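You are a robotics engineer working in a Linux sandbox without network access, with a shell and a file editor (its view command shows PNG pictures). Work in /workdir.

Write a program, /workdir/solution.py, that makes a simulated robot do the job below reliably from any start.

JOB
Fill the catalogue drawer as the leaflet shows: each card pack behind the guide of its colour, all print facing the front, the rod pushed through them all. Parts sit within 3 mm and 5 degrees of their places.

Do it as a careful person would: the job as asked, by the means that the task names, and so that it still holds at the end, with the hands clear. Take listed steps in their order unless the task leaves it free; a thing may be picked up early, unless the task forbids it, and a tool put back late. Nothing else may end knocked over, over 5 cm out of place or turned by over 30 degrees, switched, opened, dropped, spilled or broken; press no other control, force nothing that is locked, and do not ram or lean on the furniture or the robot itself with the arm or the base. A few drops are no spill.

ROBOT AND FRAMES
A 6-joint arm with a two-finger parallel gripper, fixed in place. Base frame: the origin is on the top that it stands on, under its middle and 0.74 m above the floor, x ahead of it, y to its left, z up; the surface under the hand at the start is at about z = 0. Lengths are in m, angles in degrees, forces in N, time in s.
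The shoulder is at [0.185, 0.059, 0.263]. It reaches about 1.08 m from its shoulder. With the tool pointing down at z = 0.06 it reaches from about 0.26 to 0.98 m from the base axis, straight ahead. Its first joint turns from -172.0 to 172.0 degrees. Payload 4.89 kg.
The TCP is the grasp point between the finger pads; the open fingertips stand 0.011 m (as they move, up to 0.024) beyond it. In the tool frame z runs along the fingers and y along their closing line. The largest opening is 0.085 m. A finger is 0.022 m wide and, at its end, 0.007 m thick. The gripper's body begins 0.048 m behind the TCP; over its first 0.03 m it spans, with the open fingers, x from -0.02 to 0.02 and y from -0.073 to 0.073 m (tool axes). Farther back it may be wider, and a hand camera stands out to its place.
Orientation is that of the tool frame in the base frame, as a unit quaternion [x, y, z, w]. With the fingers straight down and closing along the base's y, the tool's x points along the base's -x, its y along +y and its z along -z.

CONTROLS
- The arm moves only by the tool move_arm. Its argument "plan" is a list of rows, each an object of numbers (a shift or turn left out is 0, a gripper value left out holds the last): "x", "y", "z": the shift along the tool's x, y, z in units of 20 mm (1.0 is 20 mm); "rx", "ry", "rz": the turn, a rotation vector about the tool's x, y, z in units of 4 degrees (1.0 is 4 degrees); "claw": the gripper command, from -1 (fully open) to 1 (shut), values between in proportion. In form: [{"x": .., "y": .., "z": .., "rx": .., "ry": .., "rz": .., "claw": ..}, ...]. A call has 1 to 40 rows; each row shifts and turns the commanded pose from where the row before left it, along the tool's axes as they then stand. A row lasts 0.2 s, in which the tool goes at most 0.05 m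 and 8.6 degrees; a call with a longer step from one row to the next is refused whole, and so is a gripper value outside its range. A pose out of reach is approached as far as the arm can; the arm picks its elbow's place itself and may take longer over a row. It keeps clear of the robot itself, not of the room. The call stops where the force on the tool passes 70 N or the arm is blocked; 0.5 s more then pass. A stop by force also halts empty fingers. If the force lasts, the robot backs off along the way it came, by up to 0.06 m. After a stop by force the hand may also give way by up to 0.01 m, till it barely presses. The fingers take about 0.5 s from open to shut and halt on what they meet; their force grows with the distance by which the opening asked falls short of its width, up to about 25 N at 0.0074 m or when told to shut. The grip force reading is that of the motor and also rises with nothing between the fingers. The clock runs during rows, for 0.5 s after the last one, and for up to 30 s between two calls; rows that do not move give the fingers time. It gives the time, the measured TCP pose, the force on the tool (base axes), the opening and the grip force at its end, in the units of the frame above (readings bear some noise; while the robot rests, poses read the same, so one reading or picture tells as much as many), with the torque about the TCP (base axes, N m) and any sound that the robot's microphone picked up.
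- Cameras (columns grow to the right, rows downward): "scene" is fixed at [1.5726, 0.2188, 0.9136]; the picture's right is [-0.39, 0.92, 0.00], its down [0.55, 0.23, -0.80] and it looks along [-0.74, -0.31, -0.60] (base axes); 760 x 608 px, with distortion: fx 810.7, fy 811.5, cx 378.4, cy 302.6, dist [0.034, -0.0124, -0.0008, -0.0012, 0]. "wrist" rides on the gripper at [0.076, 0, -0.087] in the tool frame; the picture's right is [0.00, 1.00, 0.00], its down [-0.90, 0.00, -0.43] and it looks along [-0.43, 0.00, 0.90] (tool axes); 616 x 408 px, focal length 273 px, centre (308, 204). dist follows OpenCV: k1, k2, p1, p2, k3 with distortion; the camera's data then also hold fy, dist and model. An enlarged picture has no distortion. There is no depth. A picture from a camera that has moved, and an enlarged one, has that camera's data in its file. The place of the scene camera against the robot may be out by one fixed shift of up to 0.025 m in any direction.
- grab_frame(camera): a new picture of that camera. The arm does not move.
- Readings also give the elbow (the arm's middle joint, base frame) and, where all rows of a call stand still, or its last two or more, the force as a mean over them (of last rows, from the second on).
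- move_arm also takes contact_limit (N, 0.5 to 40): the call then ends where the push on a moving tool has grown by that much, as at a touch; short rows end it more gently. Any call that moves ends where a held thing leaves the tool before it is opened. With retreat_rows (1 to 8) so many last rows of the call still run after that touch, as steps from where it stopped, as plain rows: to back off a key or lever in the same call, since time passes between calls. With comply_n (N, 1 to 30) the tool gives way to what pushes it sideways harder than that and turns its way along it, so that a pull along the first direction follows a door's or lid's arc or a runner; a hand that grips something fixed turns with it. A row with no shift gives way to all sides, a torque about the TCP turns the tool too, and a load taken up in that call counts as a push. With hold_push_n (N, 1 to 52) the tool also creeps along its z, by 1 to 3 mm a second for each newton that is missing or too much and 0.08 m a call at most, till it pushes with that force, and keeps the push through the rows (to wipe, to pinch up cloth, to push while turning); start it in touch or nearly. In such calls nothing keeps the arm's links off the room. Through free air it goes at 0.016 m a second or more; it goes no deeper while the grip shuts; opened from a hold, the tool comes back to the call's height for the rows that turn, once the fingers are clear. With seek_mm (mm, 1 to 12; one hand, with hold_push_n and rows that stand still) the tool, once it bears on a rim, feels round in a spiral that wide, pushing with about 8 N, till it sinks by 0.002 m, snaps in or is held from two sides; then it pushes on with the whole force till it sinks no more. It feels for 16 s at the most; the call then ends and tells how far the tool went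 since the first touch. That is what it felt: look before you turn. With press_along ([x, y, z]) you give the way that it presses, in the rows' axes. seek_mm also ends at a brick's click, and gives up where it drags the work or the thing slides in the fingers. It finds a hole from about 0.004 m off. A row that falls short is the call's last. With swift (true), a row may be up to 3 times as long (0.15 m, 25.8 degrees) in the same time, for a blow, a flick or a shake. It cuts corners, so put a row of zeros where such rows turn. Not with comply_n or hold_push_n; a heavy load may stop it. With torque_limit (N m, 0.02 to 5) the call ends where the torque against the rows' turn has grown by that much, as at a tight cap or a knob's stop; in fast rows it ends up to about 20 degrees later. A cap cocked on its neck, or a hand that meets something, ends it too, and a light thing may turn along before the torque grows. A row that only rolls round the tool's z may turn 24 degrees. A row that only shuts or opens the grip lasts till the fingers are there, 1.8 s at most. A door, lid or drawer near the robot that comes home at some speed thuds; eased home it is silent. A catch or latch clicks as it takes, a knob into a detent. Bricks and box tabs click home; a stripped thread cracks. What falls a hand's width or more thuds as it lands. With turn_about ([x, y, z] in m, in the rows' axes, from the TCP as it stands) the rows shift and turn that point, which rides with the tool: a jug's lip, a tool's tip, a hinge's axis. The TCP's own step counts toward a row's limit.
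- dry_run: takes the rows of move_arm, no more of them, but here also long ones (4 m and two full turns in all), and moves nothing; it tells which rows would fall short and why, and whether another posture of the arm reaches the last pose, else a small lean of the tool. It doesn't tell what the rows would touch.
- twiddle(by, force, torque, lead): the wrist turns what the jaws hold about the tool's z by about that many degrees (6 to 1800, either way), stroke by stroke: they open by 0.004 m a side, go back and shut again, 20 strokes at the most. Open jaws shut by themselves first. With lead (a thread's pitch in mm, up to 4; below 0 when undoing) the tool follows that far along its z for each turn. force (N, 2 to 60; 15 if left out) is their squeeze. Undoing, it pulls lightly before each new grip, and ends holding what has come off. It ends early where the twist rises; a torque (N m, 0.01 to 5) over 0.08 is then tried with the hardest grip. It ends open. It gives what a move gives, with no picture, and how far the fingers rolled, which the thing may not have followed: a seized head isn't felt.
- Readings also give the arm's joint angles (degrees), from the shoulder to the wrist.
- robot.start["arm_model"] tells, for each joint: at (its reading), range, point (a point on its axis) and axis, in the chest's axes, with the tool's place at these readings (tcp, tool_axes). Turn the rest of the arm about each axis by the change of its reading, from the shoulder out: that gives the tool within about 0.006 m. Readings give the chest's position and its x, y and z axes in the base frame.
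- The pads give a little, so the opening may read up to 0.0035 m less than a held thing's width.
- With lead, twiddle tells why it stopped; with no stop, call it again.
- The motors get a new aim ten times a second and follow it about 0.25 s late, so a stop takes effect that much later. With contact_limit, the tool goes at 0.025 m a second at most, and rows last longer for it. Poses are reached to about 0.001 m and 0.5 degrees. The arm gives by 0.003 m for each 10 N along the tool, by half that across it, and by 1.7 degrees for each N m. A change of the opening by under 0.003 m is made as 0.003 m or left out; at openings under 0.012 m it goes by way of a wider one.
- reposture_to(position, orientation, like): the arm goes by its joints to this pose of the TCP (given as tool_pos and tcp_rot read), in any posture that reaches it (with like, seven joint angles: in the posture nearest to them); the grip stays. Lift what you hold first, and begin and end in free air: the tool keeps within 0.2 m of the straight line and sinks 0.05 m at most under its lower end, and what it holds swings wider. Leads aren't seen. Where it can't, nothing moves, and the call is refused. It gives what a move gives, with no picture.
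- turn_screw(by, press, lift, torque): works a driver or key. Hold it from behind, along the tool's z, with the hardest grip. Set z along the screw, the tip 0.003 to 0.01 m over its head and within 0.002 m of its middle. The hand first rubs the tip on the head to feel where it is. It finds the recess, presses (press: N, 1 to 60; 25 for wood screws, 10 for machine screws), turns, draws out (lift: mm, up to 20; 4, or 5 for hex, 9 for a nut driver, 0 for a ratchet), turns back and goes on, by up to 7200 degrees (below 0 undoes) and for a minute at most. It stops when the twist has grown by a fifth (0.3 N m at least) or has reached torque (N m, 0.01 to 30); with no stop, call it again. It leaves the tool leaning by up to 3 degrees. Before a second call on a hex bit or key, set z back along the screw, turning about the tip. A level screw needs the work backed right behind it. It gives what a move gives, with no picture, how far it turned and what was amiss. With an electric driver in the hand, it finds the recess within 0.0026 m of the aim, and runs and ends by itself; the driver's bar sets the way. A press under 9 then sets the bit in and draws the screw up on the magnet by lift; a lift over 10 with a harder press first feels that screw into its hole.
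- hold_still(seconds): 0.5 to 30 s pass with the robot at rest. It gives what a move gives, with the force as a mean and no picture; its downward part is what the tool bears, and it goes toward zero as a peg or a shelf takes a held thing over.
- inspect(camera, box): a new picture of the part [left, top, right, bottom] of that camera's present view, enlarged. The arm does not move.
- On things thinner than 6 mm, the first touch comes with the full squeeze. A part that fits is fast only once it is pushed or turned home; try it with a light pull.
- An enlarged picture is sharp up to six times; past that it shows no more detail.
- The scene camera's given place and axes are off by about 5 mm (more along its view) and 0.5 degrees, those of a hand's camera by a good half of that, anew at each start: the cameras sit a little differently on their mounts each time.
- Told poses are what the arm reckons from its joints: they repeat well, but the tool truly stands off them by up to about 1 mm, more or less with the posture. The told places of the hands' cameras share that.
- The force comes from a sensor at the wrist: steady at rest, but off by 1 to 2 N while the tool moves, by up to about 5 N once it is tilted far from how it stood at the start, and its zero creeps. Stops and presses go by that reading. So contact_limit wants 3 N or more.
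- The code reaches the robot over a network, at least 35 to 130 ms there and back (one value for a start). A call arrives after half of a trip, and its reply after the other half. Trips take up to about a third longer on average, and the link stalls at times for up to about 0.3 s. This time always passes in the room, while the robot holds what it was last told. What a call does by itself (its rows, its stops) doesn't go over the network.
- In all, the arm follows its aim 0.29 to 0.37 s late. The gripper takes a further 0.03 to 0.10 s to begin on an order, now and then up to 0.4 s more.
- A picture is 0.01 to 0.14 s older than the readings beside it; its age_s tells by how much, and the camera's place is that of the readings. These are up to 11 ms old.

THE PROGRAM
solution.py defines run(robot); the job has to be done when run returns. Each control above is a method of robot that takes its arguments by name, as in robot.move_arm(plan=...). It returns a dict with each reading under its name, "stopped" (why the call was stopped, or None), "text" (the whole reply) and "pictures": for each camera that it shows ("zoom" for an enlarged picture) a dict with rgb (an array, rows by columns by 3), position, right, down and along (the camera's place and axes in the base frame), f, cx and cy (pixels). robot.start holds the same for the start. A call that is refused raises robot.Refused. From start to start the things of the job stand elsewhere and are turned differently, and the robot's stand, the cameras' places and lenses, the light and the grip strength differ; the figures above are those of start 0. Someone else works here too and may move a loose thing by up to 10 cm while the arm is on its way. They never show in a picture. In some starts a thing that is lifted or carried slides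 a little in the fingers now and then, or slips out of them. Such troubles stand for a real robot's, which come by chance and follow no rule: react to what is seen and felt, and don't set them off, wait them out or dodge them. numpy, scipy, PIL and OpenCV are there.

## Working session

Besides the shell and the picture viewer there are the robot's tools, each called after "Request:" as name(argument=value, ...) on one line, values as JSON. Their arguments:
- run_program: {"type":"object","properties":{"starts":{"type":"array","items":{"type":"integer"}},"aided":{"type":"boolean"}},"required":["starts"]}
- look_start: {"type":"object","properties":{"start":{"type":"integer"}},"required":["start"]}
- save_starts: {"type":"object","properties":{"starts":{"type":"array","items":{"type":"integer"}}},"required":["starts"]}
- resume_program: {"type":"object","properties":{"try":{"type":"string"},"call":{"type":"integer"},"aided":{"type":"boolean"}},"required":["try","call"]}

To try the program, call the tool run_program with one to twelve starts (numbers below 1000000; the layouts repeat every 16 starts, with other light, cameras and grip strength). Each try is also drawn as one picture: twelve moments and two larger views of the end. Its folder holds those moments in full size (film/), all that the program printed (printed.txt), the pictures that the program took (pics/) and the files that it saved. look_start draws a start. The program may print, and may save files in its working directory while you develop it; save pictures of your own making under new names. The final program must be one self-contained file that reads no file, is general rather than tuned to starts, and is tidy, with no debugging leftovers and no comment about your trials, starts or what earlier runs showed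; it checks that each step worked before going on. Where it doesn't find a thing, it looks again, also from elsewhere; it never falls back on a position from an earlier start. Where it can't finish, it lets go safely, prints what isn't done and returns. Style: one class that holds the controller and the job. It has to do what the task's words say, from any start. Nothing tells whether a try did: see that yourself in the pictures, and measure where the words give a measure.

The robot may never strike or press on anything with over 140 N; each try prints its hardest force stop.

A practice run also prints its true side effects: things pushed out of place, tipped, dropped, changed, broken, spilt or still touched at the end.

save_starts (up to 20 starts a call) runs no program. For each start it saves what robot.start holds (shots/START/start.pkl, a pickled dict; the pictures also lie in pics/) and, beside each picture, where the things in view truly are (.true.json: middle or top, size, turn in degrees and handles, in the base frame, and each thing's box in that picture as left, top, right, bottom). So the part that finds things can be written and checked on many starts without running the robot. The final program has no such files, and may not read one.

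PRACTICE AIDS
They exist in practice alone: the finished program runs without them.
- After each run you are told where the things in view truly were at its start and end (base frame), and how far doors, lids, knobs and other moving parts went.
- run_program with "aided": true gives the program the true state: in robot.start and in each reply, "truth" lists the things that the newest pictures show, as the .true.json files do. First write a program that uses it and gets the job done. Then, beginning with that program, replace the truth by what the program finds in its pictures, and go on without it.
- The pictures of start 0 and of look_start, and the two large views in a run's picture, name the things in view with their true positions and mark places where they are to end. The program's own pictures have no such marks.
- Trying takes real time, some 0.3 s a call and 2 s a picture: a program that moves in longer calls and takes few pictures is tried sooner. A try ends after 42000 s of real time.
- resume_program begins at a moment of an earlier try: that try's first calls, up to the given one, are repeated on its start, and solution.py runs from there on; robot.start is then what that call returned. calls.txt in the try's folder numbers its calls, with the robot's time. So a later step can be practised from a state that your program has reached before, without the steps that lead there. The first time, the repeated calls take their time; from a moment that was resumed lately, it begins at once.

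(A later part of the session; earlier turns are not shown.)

Request:
run_program(starts=[213,219,225,226,227,228,229,230,231,232,233,234], aided=true)

```text
start 213: the program ran to its end; ended at 758 s after 406 calls; force stops 0; side effects: none; picture: runs/075_start213/film.png
truly, at the start (base frame, m): catalogue drawer middle [0.486, -0.33, 0.044], turned 175.0 degrees; green card pack middle [0.752, -0.359, 0.038], turned -179.0 degrees; green guide board middle [0.102, -0.348, 0.053], turned 178.0 degrees; pink card pack middle [0.828, -0.147, 0.038], turned -17.0 degrees; pink guide board middle [0.263, -0.324, 0.053], turned 178.0 degrees; yellow card pack middle [0.736, -0.412, 0.038], turned 174.0 degrees; yellow guide board middle [0.261, -0.384, 0.053], turned 178.0 degrees; blue card pack middle [0.888, -0.5, 0.038], turned -178.0 degrees; blue guide board middle [0.103, -0.318, 0.053], turned 178.0 degrees; white card pack middle [0.717, -0.241, 0.038], turned 36.0 degrees; white guide board middle [0.101, -0.378, 0.053], turned 178.0 degrees; orange card pack middle [0.897, -0.324, 0.038], turned 13.0 degrees; orange guide board middle [0.262, -0.354, 0.053], turned 178.0 degrees; brass drawer rod middle [0.369, -0.134, 0.022], turned 158.0 degrees; rod cradle middle [0.35, -0.126, 0.013], turned 158.0 degrees
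truly, at the end (base frame, m): catalogue drawer middle [0.483, -0.309, 0.044], turned 167.0 degrees; green card pack middle [0.413, -0.294, 0.044], turned -103.0 degrees; green guide board middle [0.397, -0.289, 0.054], turned -103.0 degrees; pink card pack middle [0.445, -0.3, 0.044], turned -103.0 degrees; pink guide board middle [0.429, -0.297, 0.054], turned -103.0 degrees; yellow card pack middle [0.476, -0.308, 0.044], turned -103.0 degrees; yellow guide board middle [0.461, -0.305, 0.054], turned -103.0 degrees; blue card pack middle [0.509, -0.317, 0.044], turned -103.0 degrees; blue guide board middle [0.493, -0.312, 0.054], turned -103.0 degrees; white card pack middle [0.541, -0.323, 0.044], turned -103.0 degrees; white guide board middle [0.526, -0.32, 0.054], turned -103.0 degrees; orange card pack middle [0.574, -0.331, 0.044], turned -103.0 degrees; orange guide board middle [0.557, -0.328, 0.054], turned -103.0 degrees; rod cradle middle [0.35, -0.127, 0.013], turned 158.0 degrees; leaflet middle [0.483, -0.601, 0.133], turned -179.0 degrees; slotted stand middle [0.182, -0.351, 0.011], turned 178.0 degrees
The drawer is filled.

start 219: the program ran to its end; ended at 1085 s after 546 calls; force stops 0; side effects: none; picture: runs/075_start219/film.png
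truly, at the start (base frame, m): catalogue drawer middle [0.436, -0.365, 0.044], turned -179.0 degrees; green card pack middle [0.661, -0.366, 0.038], turned 175.0 degrees; green guide board middle [0.031, -0.438, 0.053], turned -177.0 degrees; pink card pack middle [0.811, -0.204, 0.038], turned -154.0 degrees; pink guide board middle [0.189, -0.399, 0.053], turned -177.0 degrees; yellow card pack middle [0.641, -0.413, 0.038], turned -180.0 degrees; yellow guide board middle [0.193, -0.459, 0.053], turned -177.0 degrees; blue card pack middle [0.831, -0.478, 0.038], turned 165.0 degrees; blue guide board middle [0.03, -0.408, 0.053], turned -177.0 degrees; white card pack middle [0.553, -0.175, 0.038], turned 82.0 degrees; white guide board middle [0.033, -0.468, 0.053], turned -177.0 degrees; orange card pack middle [0.849, -0.335, 0.038], turned 32.0 degrees; orange guide board middle [0.191, -0.429, 0.053], turned -177.0 degrees; brass drawer rod middle [0.269, -0.227, 0.022], turned 173.0 degrees; slotted stand middle [0.111, -0.433, 0.011], turned -177.0 degrees; rod cradle middle [0.249, -0.224, 0.013], turned 173.0 degrees
truly, at the end (base frame, m): catalogue drawer middle [0.433, -0.355, 0.044], turned 177.0 degrees; green card pack middle [0.362, -0.35, 0.044], turned -93.0 degrees; green guide board middle [0.345, -0.351, 0.054], turned -93.0 degrees; pink card pack middle [0.395, -0.352, 0.044], turned -93.0 degrees; pink guide board middle [0.378, -0.352, 0.054], turned -93.0 degrees; yellow card pack middle [0.427, -0.354, 0.044], turned -93.0 degrees; yellow guide board middle [0.411, -0.353, 0.054], turned -93.0 degrees; blue card pack middle [0.461, -0.357, 0.044], turned -93.0 degrees; blue guide board middle [0.444, -0.355, 0.054], turned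 -93.0 degrees; white card pack middle [0.493, -0.358, 0.044], turned -93.0 degrees; white guide board middle [0.477, -0.358, 0.054], turned -93.0 degrees; orange card pack middle [0.527, -0.36, 0.044], turned -93.0 degrees; orange guide board middle [0.51, -0.36, 0.054], turned -93.0 degrees; rod cradle middle [0.249, -0.224, 0.013], turned 173.0 degrees; leaflet middle [0.535, -0.58, 0.133], turned -178.0 degrees; slotted stand middle [0.111, -0.433, 0.011], turned -177.0 degrees
Trying again: the orange pack slipped out of the fingers.
Trying again: the arm fell short of its goal.
Trying again: the arm fell short of its goal.
Trying again: the pink pack slipped out of the fingers.
Trying again: the arm fell short of its goal.
Trying again: the arm fell short of its goal.
The drawer is filled.

start 225: the program ran to its end; ended at 877 s after 405 calls; force stops 0; side effects: none; picture: runs/075_start225/film.png
truly, at the start (base frame, m): catalogue drawer middle [0.492, -0.298, 0.044], turned 177.0 degrees; green card pack middle [0.694, -0.292, 0.038], turned 177.0 degrees; green guide board middle [0.116, -0.338, 0.053], turned 178.0 degrees; pink card pack middle [0.916, -0.124, 0.038], turned -147.0 degrees; pink guide board middle [0.277, -0.314, 0.053], turned 178.0 degrees; yellow card pack middle [0.722, -0.377, 0.038], turned 152.0 degrees; yellow guide board middle [0.274, -0.374, 0.053], turned 178.0 degrees; blue card pack middle [0.863, -0.368, 0.038], turned -27.0 degrees; blue guide board middle [0.117, -0.308, 0.053], turned 178.0 degrees; white card pack middle [0.73, -0.165, 0.038], turned -179.0 degrees; white guide board middle [0.114, -0.368, 0.053], turned 178.0 degrees; orange card pack middle [0.857, -0.264, 0.038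], turned -160.0 degrees; orange guide board middle [0.275, -0.344, 0.053], turned 178.0 degrees; brass drawer rod middle [0.335, -0.072, 0.022], turned -151.0 degrees; rod cradle middle [0.317, -0.082, 0.013], turned -151.0 degrees
truly, at the end (base frame, m): catalogue drawer middle [0.471, -0.354, 0.044], turned 178.0 degrees; green card pack middle [0.399, -0.35, 0.044], turned -92.0 degrees; green guide board middle [0.383, -0.351, 0.054], turned -92.0 degrees; pink card pack middle [0.433, -0.352, 0.044], turned -92.0 degrees; pink guide board middle [0.416, -0.353, 0.054], turned -92.0 degrees; yellow card pack middle [0.466, -0.353, 0.044], turned -92.0 degrees; yellow guide board middle [0.449, -0.353, 0.054], turned -92.0 degrees; blue card pack middle [0.499, -0.354, 0.044], turned -92.0 degrees; blue guide board middle [0.482, -0.355, 0.054], turned -92.0 degrees; white card pack middle [0.532, -0.355, 0.044], turned -92.0 degrees; white guide board middle [0.515, -0.355, 0.054], turned -92.0 degrees; orange card pack middle [0.565, -0.358, 0.044], turned -92.0 degrees; orange guide board middle [0.548, -0.357, 0.054], turned -92.0 degrees; brass drawer rod middle [0.335, -0.072, 0.022], turned -151.0 degrees; leaflet middle [0.567, -0.56, 0.133], turned -177.0 degrees; slotted stand middle [0.196, -0.341, 0.011], turned 178.0 degrees
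Left for later: there is no room for the rod in front of the drawer.
Trying again: there is no room for the rod in front of the drawer.
Trying again: there is no room for the rod in front of the drawer.
Trying again: there is no room for the rod in front of the drawer.
Trying again: there is no room for the rod in front of the drawer.
Trying again: there is no room for the rod in front of the drawer.
Trying again: there is no room for the rod in front of the drawer.
Stopping: there is no room for the rod in front of the drawer.
Not in place: rod.

start 226: the program ran to its end; ended at 794 s after 441 calls; force stops 0; side effects: none; picture: runs/075_start226/film.png
truly, at the start (base frame, m): catalogue drawer middle [0.462, -0.297, 0.044], turned 176.0 degrees; green card pack middle [0.677, -0.296, 0.038], turned 165.0 degrees; green guide board middle [0.081, -0.295, 0.053], turned 178.0 degrees; pink card pack middle [0.85, -0.113, 0.038], turned 58.0 degrees; pink guide board middle [0.242, -0.272, 0.053], turned 178.0 degrees; yellow card pack middle [0.667, -0.383, 0.038], turned 178.0 degrees; yellow guide board middle [0.239, -0.332, 0.053], turned 178.0 degrees; blue card pack middle [0.927, -0.363, 0.038], turned 170.0 degrees; blue guide board middle [0.082, -0.265, 0.053], turned 178.0 degrees; white card pack middle [0.681, -0.103, 0.038], turned 162.0 degrees; white guide board middle [0.079, -0.325, 0.053], turned 178.0 degrees; orange card pack middle [0.755, -0.204, 0.038], turned -176.0 degrees; orange guide board middle [0.24, -0.302, 0.053], turned 178.0 degrees; brass drawer rod middle [0.329, -0.045, 0.022], turned -156.0 degrees; rod cradle middle [0.31, -0.053, 0.013], turned -156.0 degrees
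truly, at the end (base frame, m): catalogue drawer middle [0.457, -0.266, 0.044], turned 164.0 degrees; green card pack middle [0.387, -0.246, 0.044], turned -107.0 degrees; green guide board middle [0.372, -0.241, 0.054], turned -106.0 degrees; pink card pack middle [0.419, -0.255, 0.044], turned -106.0 degrees; pink guide board middle [0.404, -0.25, 0.054], turned -106.0 degrees; yellow card pack middle [0.452, -0.264, 0.044], turned -107.0 degrees; yellow guide board middle [0.435, -0.26, 0.054], turned -106.0 degrees; blue card pack middle [0.483, -0.275, 0.044], turned -106.0 degrees; blue guide board middle [0.467, -0.269, 0.054], turned -106.0 degrees; white card pack middle [0.515, -0.283, 0.044], turned -106.0 degrees; white guide board middle [0.498, -0.279, 0.054], turned -106.0 degrees; orange card pack middle [0.547, -0.292, 0.044], turned -107.0 degrees; orange guide board middle [0.53, -0.288, 0.054], turned -106.0 degrees; rod cradle middle [0.31, -0.053, 0.013], turned -156.0 degrees; leaflet middle [0.621, -0.535, 0.133], turned -175.0 degrees; slotted stand middle [0.16, -0.299, 0.011], turned 178.0 degrees
Trying again: the blue pack slipped out of the fingers.
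The drawer is filled.

start 227: the program ran to its end; ended at 723 s after 393 calls; force stops 0; side effects: none; picture: runs/075_start227/film.png
truly, at the start (base frame, m): catalogue drawer middle [0.436, -0.288, 0.044], turned -171.0 degrees; green card pack middle [0.669, -0.295, 0.038], turned -179.0 degrees; green guide board middle [0.018, -0.324, 0.053], turned -176.0 degrees; pink card pack middle [0.787, -0.119, 0.038], turned 147.0 degrees; pink guide board middle [0.176, -0.283, 0.053], turned -176.0 degrees; yellow card pack middle [0.636, -0.382, 0.038], turned 125.0 degrees; yellow guide board middle [0.18, -0.343, 0.053], turned -176.0 degrees; blue card pack middle [0.777, -0.443, 0.038], turned 156.0 degrees; blue guide board middle [0.016, -0.294, 0.053], turned -176.0 degrees; white card pack middle [0.51, -0.072, 0.038], turned -144.0 degrees; white guide board middle [0.02, -0.353, 0.053], turned -176.0 degrees; orange card pack middle [0.817, -0.34, 0.038], turned 149.0 degrees; orange guide board middle [0.178, -0.313, 0.053], turned -176.0 degrees; brass drawer rod middle [0.26, -0.132, 0.022], turned -164.0 degrees
truly, at the end (base frame, m): catalogue drawer middle [0.436, -0.319, 0.044], turned -158.0 degrees; green card pack middle [0.369, -0.345, 0.044], turned -68.0 degrees; green guide board middle [0.354, -0.352, 0.054], turned -68.0 degrees; pink card pack middle [0.4, -0.334, 0.044], turned -68.0 degrees; pink guide board middle [0.384, -0.34, 0.054], turned -68.0 degrees; yellow card pack middle [0.431, -0.322, 0.044], turned -68.0 degrees; yellow guide board middle [0.415, -0.329, 0.054], turned -68.0 degrees; blue card pack middle [0.462, -0.31, 0.044], turned -68.0 degrees; blue guide board middle [0.446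, -0.315, 0.054], turned -68.0 degrees; white card pack middle [0.491, -0.297, 0.044], turned -68.0 degrees; white guide board middle [0.476, -0.303, 0.054], turned -68.0 degrees; orange card pack middle [0.523, -0.285, 0.044], turned -68.0 degrees; orange guide board middle [0.508, -0.292, 0.054], turned -68.0 degrees; brass drawer rod middle [0.427, -0.323, 0.017], turned -158.0 degrees; rod cradle middle [0.241, -0.137, 0.013], turned -164.0 degrees; leaflet middle [0.461, -0.561, 0.133], turned -178.0 degrees
The drawer is filled.

start 228: the program ran to its end; ended at 757 s after 436 calls; force stops 0; side effects: none; picture: runs/075_start228/film.png
truly, at the start (base frame, m): catalogue drawer middle [0.5, -0.284, 0.044], turned 177.0 degrees; green card pack middle [0.731, -0.289, 0.038], turned 176.0 degrees; green guide board middle [0.116, -0.293, 0.053], turned 165.0 degrees; pink card pack middle [0.84, -0.071, 0.038], turned -68.0 degrees; pink guide board middle [0.279, -0.307, 0.053], turned 165.0 degrees; yellow card pack middle [0.7, -0.364, 0.038], turned 179.0 degrees; yellow guide board middle [0.263, -0.365, 0.053], turned 165.0 degrees; blue card pack middle [0.853, -0.461, 0.038], turned 18.0 degrees; blue guide board middle [0.124, -0.264, 0.053], turned 165.0 degrees; white card pack middle [0.713, -0.196, 0.038], turned 176.0 degrees; white guide board middle [0.108, -0.322, 0.053], turned 165.0 degrees; orange card pack middle [0.904, -0.247, 0.038], turned -175.0 degrees; orange guide board middle [0.271, -0.336, 0.053], turned 165.0 degrees; brass drawer rod middle [0.334, -0.037, 0.022], turned 157.0 degrees
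truly, at the end (base frame, m): catalogue drawer middle [0.498, -0.27, 0.044], turned 171.0 degrees; green card pack middle [0.427, -0.258, 0.044], turned -99.0 degrees; green guide board middle [0.41, -0.256, 0.054], turned -99.0 degrees; pink card pack middle [0.459, -0.263, 0.044], turned -99.0 degrees; pink guide board middle [0.443, -0.262, 0.054], turned -99.0 degrees; yellow card pack middle [0.492, -0.269, 0.044], turned -99.0 degrees; yellow guide board middle [0.476, -0.267, 0.054], turned -99.0 degrees; blue card pack middle [0.525, -0.274, 0.044], turned -99.0 degrees; blue guide board middle [0.508, -0.271, 0.054], turned -99.0 degrees; white card pack middle [0.557, -0.279, 0.044], turned -99.0 degrees; white guide board middle [0.541, -0.277, 0.054], turned -99.0 degrees; orange card pack middle [0.591, -0.284, 0.044], turned -99.0 degrees; orange guide board middle [0.573, -0.281, 0.054], turned -99.0 degrees; rod cradle middle [0.316, -0.03, 0.013], turned 157.0 degrees; slotted stand middle [0.194, -0.314, 0.011], turned 165.0 degrees; leaflet middle [0.5, -0.547, 0.133], turned 179.0 degrees
The drawer is filled.

start 229: the program ran to its end; ended at 840 s after 456 calls; force stops 0; side effects: none; picture: runs/075_start229/film.png
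truly, at the start (base frame, m): catalogue drawer middle [0.486, -0.33, 0.044], turned 175.0 degrees; green card pack middle [0.752, -0.359, 0.038], turned -179.0 degrees; green guide board middle [0.102, -0.348, 0.053], turned 178.0 degrees; pink card pack middle [0.828, -0.147, 0.038], turned -17.0 degrees; pink guide board middle [0.263, -0.324, 0.053], turned 178.0 degrees; yellow card pack middle [0.736, -0.412, 0.038], turned 174.0 degrees; yellow guide board middle [0.261, -0.384, 0.053], turned 178.0 degrees; blue card pack middle [0.888, -0.5, 0.038], turned -178.0 degrees; blue guide board middle [0.103, -0.318, 0.053], turned 178.0 degrees; white card pack middle [0.717, -0.241, 0.038], turned 36.0 degrees; white guide board middle [0.101, -0.378, 0.053], turned 178.0 degrees; orange card pack middle [0.897, -0.324, 0.038], turned 13.0 degrees; orange guide board middle [0.262, -0.354, 0.053], turned 178.0 degrees; brass drawer rod middle [0.369, -0.134, 0.022], turned 158.0 degrees; leaflet middle [0.483, -0.601, 0.133], turned -179.0 degrees; slotted stand middle [0.182, -0.351, 0.011], turned 178.0 degrees
truly, at the end (base frame, m): catalogue drawer middle [0.483, -0.309, 0.044], turned 167.0 degrees; green card pack middle [0.413, -0.291, 0.044], turned -103.0 degrees; green guide board middle [0.397, -0.289, 0.054], turned -103.0 degrees; pink card pack middle [0.445, -0.301, 0.044], turned -103.0 degrees; pink guide board middle [0.429, -0.297, 0.054], turned -104.0 degrees; yellow card pack middle [0.476, -0.307, 0.044], turned -103.0 degrees; yellow guide board middle [0.462, -0.304, 0.054], turned -103.0 degrees; blue card pack middle [0.509, -0.316, 0.044], turned -103.0 degrees; blue guide board middle [0.493, -0.312, 0.054], turned -103.0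 degrees; white card pack middle [0.541, -0.322, 0.044], turned -103.0 degrees; white guide board middle [0.526, -0.319, 0.054], turned -103.0 degrees; orange card pack middle [0.574, -0.329, 0.044], turned -103.0 degrees; orange guide board middle [0.557, -0.327, 0.054], turned -103.0 degrees; rod cradle middle [0.35, -0.126, 0.013], turned 158.0 degrees; leaflet middle [0.483, -0.601, 0.133], turned -179.0 degrees; slotted stand middle [0.182, -0.351, 0.011], turned 178.0 degrees
Trying again: the white pack slipped out of the fingers.
Trying again: the pink pack met something on its way down.
Trying again: the pink pack met something on its way down.
The drawer is filled.

start 230: the program ran to its end; ended at 867 s after 473 calls; force stops 0; side effects: none; picture: runs/075_start230/film.png
truly, at the start (base frame, m): catalogue drawer middle [0.462, -0.324, 0.044], turned 153.0 degrees; green card pack middle [0.733, -0.283, 0.038], turned -178.0 degrees; green guide board middle [0.057, -0.279, 0.053], turned 165.0 degrees; pink card pack middle [0.9, -0.142, 0.038], turned -146.0 degrees; pink guide board middle [0.219, -0.292, 0.053], turned 165.0 degrees; yellow card pack middle [0.724, -0.38, 0.038], turned 17.0 degrees; yellow guide board middle [0.203, -0.35, 0.053], turned 165.0 degrees; blue card pack middle [0.92, -0.353, 0.038], turned 173.0 degrees; blue guide board middle [0.065, -0.25, 0.053], turned 165.0 degrees; white card pack middle [0.642, -0.118, 0.038], turned -178.0 degrees; white guide board middle [0.049, -0.308, 0.053], turned 165.0 degrees; orange card pack middle [0.87, -0.235, 0.038], turned -175.0 degrees; orange guide board middle [0.211, -0.321, 0.053], turned 165.0 degrees; brass drawer rod middle [0.298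, -0.065, 0.022], turned 162.0 degrees; slotted stand middle [0.134, -0.3, 0.011], turned 165.0 degrees
truly, at the end (base frame, m): catalogue drawer middle [0.462, -0.324, 0.044], turned 153.0 degrees; green card pack middle [0.398, -0.291, 0.044], turned -116.0 degrees; green guide board middle [0.383, -0.285, 0.054], turned -117.0 degrees; pink card pack middle [0.426, -0.306, 0.044], turned -117.0 degrees; pink guide board middle [0.412, -0.299, 0.054], turned -117.0 degrees; yellow card pack middle [0.456, -0.322, 0.044], turned -117.0 degrees; yellow guide board middle [0.442, -0.315, 0.054], turned -117.0 degrees; blue card pack middle [0.485, -0.337, 0.044], turned -117.0 degrees; blue guide board middle [0.47, -0.329, 0.054], turned -117.0 degrees; white card pack middle [0.517, -0.351, 0.044], turned -116.0 degrees; white guide board middle [0.501, -0.343, 0.054], turned -117.0 degrees; orange card pack middle [0.545, -0.366, 0.044], turned -117.0 degrees; orange guide board middle [0.53, -0.359, 0.054], turned -117.0 degrees; leaflet middle [0.54, -0.569, 0.133], turned 180.0 degrees; rod cradle middle [0.279, -0.059, 0.013], turned 162.0 degrees; slotted stand middle [0.134, -0.3, 0.011], turned 165.0 degrees
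The drawer is filled.

start 231: the program ran to its end; ended at 395 s after 181 calls; force stops 0; side effects: cd pack5 on the floor; picture: runs/075_start231/film.png
truly, at the start (base frame, m): catalogue drawer middle [0.461, -0.358, 0.044], turned 179.0 degrees; green card pack middle [0.704, -0.363, 0.038], turned -164.0 degrees; green guide board middle [0.075, -0.402, 0.053], turned 164.0 degrees; pink card pack middle [0.823, -0.171, 0.038], turned -177.0 degrees; pink guide board middle [0.237, -0.416, 0.053], turned 164.0 degrees; yellow card pack middle [0.676, -0.459, 0.038], turned -172.0 degrees; yellow guide board middle [0.221, -0.474, 0.053], turned 164.0 degrees; blue card pack middle [0.855, -0.474, 0.038], turned 159.0 degrees; blue guide board middle [0.083, -0.373, 0.053], turned 164.0 degrees; white card pack middle [0.631, -0.18, 0.038], turned -156.0 degrees; white guide board middle [0.067, -0.431, 0.053], turned 164.0 degrees; orange card pack middle [0.851, -0.256, 0.038], turned -158.0 degrees; orange guide board middle [0.229, -0.445, 0.053], turned 164.0 degrees; brass drawer rod middle [0.288, -0.117, 0.022], turned -172.0 degrees; slotted stand middle [0.152, -0.423, 0.011], turned 164.0 degrees; leaflet middle [0.555, -0.606, 0.133], turned -178.0 degrees
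truly, at the end (base frame, m): catalogue drawer middle [0.459, -0.352, 0.044], turned 176.0 degrees; green card pack middle [0.704, -0.363, 0.038], turned -164.0 degrees; green guide board middle [0.075, -0.402, 0.053], turned 164.0 degrees; pink card pack middle [0.822, -0.169, 0.038], turned -175.0 degrees; pink guide board middle [0.237, -0.416, 0.053], turned 164.0 degrees; yellow card pack middle [0.676, -0.459, 0.038], turned -172.0 degrees; yellow guide board middle [0.221, -0.474, 0.053], turned 164.0 degrees; blue card pack middle [0.855, -0.474, 0.038], turned 159.0 degrees; blue guide board middle [0.083, -0.373, 0.053], turned 164.0 degrees; white card pack middle [0.631, -0.18, 0.038], turned -156.0 degrees; white guide board middle [0.067, -0.431, 0.053], turned 164.0 degrees; orange guide board middle [0.229, -0.445, 0.053], turned 164.0 degrees; brass drawer rod middle [0.288, -0.117, 0.022], turned -172.0 degrees; rod cradle middle [0.268, -0.119, 0.013], turned -172.0 degrees; slotted stand middle [0.152, -0.423, 0.011], turned 164.0 degrees
Trying again: the orange pack slipped out of the fingers.
Trying again: the arm fell short of its goal.
Trying again: the arm fell short of its goal.
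Trying again: the orange pack isn't to be seen.
Trying again: the orange pack isn't to be seen.
Trying again: the orange pack isn't to be seen.
Stopping: the orange pack isn't to be seen.
Not in place: orange pack, orange guide, white pack, white guide, blue pack, blue guide, yellow pack, yellow guide, pink pack, pink guide, green pack, green guide, rod.

start 232: the program ran to its end; ended at 668 s after 383 calls; force stops 0; side effects: none; picture: runs/075_start232/film.png
truly, at the start (base frame, m): catalogue drawer middle [0.434, -0.346, 0.044], turned -168.0 degrees; green card pack middle [0.65, -0.328, 0.038], turned -177.0 degrees; green guide board middle [0.002, -0.33, 0.053], turned -177.0 degrees; pink card pack middle [0.776, -0.162, 0.038], turned -168.0 degrees; pink guide board middle [0.16, -0.291, 0.053], turned -177.0 degrees; yellow card pack middle [0.712, -0.427, 0.038], turned -81.0 degrees; yellow guide board middle [0.163, -0.351, 0.053], turned -177.0 degrees; blue card pack middle [0.835, -0.456, 0.038], turned 167.0 degrees; blue guide board middle [0.0, -0.3, 0.053], turned -177.0 degrees; white card pack middle [0.574, -0.146, 0.038], turned 146.0 degrees; white guide board middle [0.003, -0.36, 0.053], turned -177.0 degrees; orange card pack middle [0.856, -0.263, 0.038], turned -161.0 degrees; orange guide board middle [0.161, -0.321, 0.053], turned -177.0 degrees; brass drawer rod middle [0.332, -0.07, 0.022], turned 168.0 degrees; rod cradle middle [0.313, -0.065, 0.013], turned 168.0 degrees
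truly, at the end (base frame, m): catalogue drawer middle [0.434, -0.349, 0.044], turned -167.0 degrees; green card pack middle [0.364, -0.364, 0.044], turned -77.0 degrees; green guide board middle [0.348, -0.369, 0.054], turned -77.0 degrees; pink card pack middle [0.397, -0.358, 0.044], turned -77.0 degrees; pink guide board middle [0.38, -0.363, 0.054], turned -77.0 degrees; yellow card pack middle [0.429, -0.351, 0.044], turned -77.0 degrees; yellow guide board middle [0.412, -0.355, 0.054], turned -77.0 degrees; blue card pack middle [0.461, -0.343, 0.044], turned -76.0 degrees; blue guide board middle [0.444, -0.347, 0.054], turned -77.0 degrees; white card pack middle [0.492, -0.336, 0.044], turned -77.0 degrees; white guide board middle [0.476, -0.339, 0.054], turned -77.0 degrees; orange card pack middle [0.525, -0.328, 0.044], turned -77.0 degrees; orange guide board middle [0.509, -0.333, 0.054], turned -77.0 degrees; brass drawer rod middle [0.424, -0.351, 0.017], turned -167.0 degrees; rod cradle middle [0.313, -0.065, 0.013], turned 168.0 degrees; leaflet middle [0.489, -0.61, 0.133], turned 178.0 degrees
The drawer is filled.

start 233: the program ran to its end; ended at 939 s after 491 calls; force stops 0; side effects: none; picture: runs/075_start233/film.png
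truly, at the start (base frame, m): catalogue drawer middle [0.504, -0.377, 0.044], turned -171.0 degrees; green card pack middle [0.721, -0.361, 0.038], turned 172.0 degrees; green guide board middle [0.071, -0.43, 0.053], turned -179.0 degrees; pink card pack middle [0.795, -0.24, 0.038], turned 80.0 degrees; pink guide board middle [0.23, -0.397, 0.053], turned -179.0 degrees; yellow card pack middle [0.736, -0.444, 0.038], turned -176.0 degrees; yellow guide board middle [0.232, -0.457, 0.053], turned -179.0 degrees; blue card pack middle [0.886, -0.491, 0.038], turned -145.0 degrees; blue guide board middle [0.071, -0.4, 0.053], turned -179.0 degrees; white card pack middle [0.656, -0.156, 0.038], turned 66.0 degrees; white guide board middle [0.072, -0.46, 0.053], turned -179.0 degrees; orange card pack middle [0.902, -0.301, 0.038], turned -175.0 degrees; orange guide board middle [0.231, -0.427, 0.053], turned -179.0 degrees; brass drawer rod middle [0.318, -0.146, 0.022], turned -168.0 degrees; leaflet middle [0.55, -0.618, 0.133], turned 179.0 degrees; rod cradle middle [0.299, -0.15, 0.013], turned -168.0 degrees
truly, at the end (base frame, m): catalogue drawer middle [0.495, -0.35, 0.044], turned 178.0 degrees; green card pack middle [0.423, -0.346, 0.044], turned -92.0 degrees; green guide board middle [0.407, -0.348, 0.054], turned -92.0 degrees; pink card pack middle [0.457, -0.348, 0.044], turned -92.0 degrees; pink guide board middle [0.44, -0.349, 0.054], turned -92.0 degrees; yellow card pack middle [0.49, -0.35, 0.044], turned -92.0 degrees; yellow guide board middle [0.473, -0.349, 0.054], turned -92.0 degrees; blue card pack middle [0.522, -0.352, 0.044], turned -93.0 degrees; blue guide board middle [0.506, -0.351, 0.054], turned -92.0 degrees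; white card pack middle [0.555, -0.352, 0.044], turned -92.0 degrees; white guide board middle [0.538, -0.353, 0.054], turned -92.0 degrees; orange card pack middle [0.589, -0.354, 0.044], turned -92.0 degrees; orange guide board middle [0.571, -0.354, 0.054], turned -92.0 degrees; rod cradle middle [0.299, -0.15, 0.013], turned -168.0 degrees; leaflet middle [0.55, -0.618, 0.133], turned 179.0 degrees; slotted stand middle [0.151, -0.428, 0.011], turned -179.0 degrees
Trying again: the white pack isn't where it was.
Trying again: the white pack isn't to be seen.
Trying again: the yellow pack slipped out of the fingers.
Trying again: the pink pack met something on its way down.
Trying again: the pink pack met something on its way down.
The drawer is filled.

start 234: the program ran to its end; ended at 728 s after 394 calls; force stops 0; side effects: cd rod is still touched; picture: runs/075_start234/film.png
truly, at the start (base frame, m): catalogue drawer middle [0.447, -0.366, 0.044], turned 159.0 degrees; green card pack middle [0.674, -0.348, 0.038], turned 177.0 degrees; green guide board middle [0.024, -0.471, 0.053], turned -156.0 degrees; pink card pack middle [0.834, -0.147, 0.038], turned -178.0 degrees; pink guide board middle [0.158, -0.378, 0.053], turned -156.0 degrees; yellow card pack middle [0.681, -0.433, 0.038], turned -40.0 degrees; yellow guide board middle [0.182, -0.433, 0.053], turned -156.0 degrees; blue card pack middle [0.82, -0.531, 0.038], turned -164.0 degrees; blue guide board middle [0.012, -0.443, 0.053], turned -156.0 degrees; white card pack middle [0.649, -0.185, 0.038], turned 159.0 degrees; white guide board middle [0.036, -0.498, 0.053], turned -156.0 degrees; orange card pack middle [0.819, -0.442, 0.038], turned -156.0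 degrees; orange guide board middle [0.17, -0.405, 0.053], turned -156.0 degrees; brass drawer rod middle [0.3, -0.128, 0.022], turned 162.0 degrees; rod cradle middle [0.281, -0.121, 0.013], turned 162.0 degrees; leaflet middle [0.525, -0.597, 0.133], turned 180.0 degrees
truly, at the end (base frame, m): catalogue drawer middle [0.447, -0.365, 0.044], turned 159.0 degrees; green card pack middle [0.38, -0.34, 0.044], turned -111.0 degrees; green guide board middle [0.365, -0.334, 0.054], turned -111.0 degrees; pink card pack middle [0.411, -0.351, 0.044], turned -111.0 degrees; pink guide board middle [0.396, -0.345, 0.054], turned -111.0 degrees; yellow card pack middle [0.442, -0.363, 0.044], turned -111.0 degrees; yellow guide board middle [0.427, -0.358, 0.054], turned -111.0 degrees; blue card pack middle [0.472, -0.375, 0.044], turned -110.0 degrees; blue guide board middle [0.458, -0.369, 0.054], turned -111.0 degrees; white card pack middle [0.503, -0.387, 0.044], turned -111.0 degrees; white guide board middle [0.488, -0.38, 0.054], turned -111.0 degrees; orange card pack middle [0.534, -0.398, 0.044], turned -111.0 degrees; orange guide board middle [0.519, -0.393, 0.054], turned -111.0 degrees; brass drawer rod middle [0.302, -0.128, 0.022], turned 161.0 degrees; rod cradle middle [0.28, -0.121, 0.013], turned 162.0 degrees; slotted stand middle [0.097, -0.438, 0.011], turned -156.0 degrees
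Trying again: the drawer isn't where it was.
Trying again: the drawer isn't where it was.
Stopping: 'drawer'.
held])))
                                                      ~~~~~~~^^^^^^^^^^
KeyError: 'drawer'
```

```bash
cd /workdir && ls && ls runs | tail -30 && cat dev/mk.sh && cat dev/b.sh && wc -l src/*.py
```

```text
__pycache__
dev
pics
runs
shots
solution.py
src
src_v28
src_v38
src_v41
src_v52
src_v54
src_v68
src_v72
start0
070_start210
070_start211
070_start212
071_start203
072_start203
073_start213
073_start214
073_start215
073_start216
073_start217
073_start218
073_start219
073_start220
073_start221
073_start222
073_start223
073_start224
074_start213
075_start213
075_start219
075_start225
075_start226
075_start227
075_start228
075_start229
075_start230
075_start231
075_start232
075_start233
075_start234
#!/bin/sh
# mk.sh [experiment file]: dev build of solution.py
cd /workdir; cat src/[a-z].py > src/main.py; cat src/main.py dev/debug.py $1 > solution.py; python3 -m py_compile solution.py
#!/bin/sh
# brief log
for d in /workdir/runs/$1; do echo "== $d"; grep -E "^[>!]|^search|^CLOSE|^HOLD|^SITS|^facing|stopped|^TRUE|Error|thud" $d/log.txt | grep -vE "^> (release|fit_f|take_part|locate_table|enter_gr|lower_|pick)|^! (take_part|file_part)|^HOLD|^TRUE|force on the tool changed" | cut -c1-${3:-170} | head -${2:-45}; done
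   789 src/a.py
   269 src/b.py
   230 src/c.py
   136 src/d.py
   296 src/e.py
  1720 src/main.py
  3440 total
```

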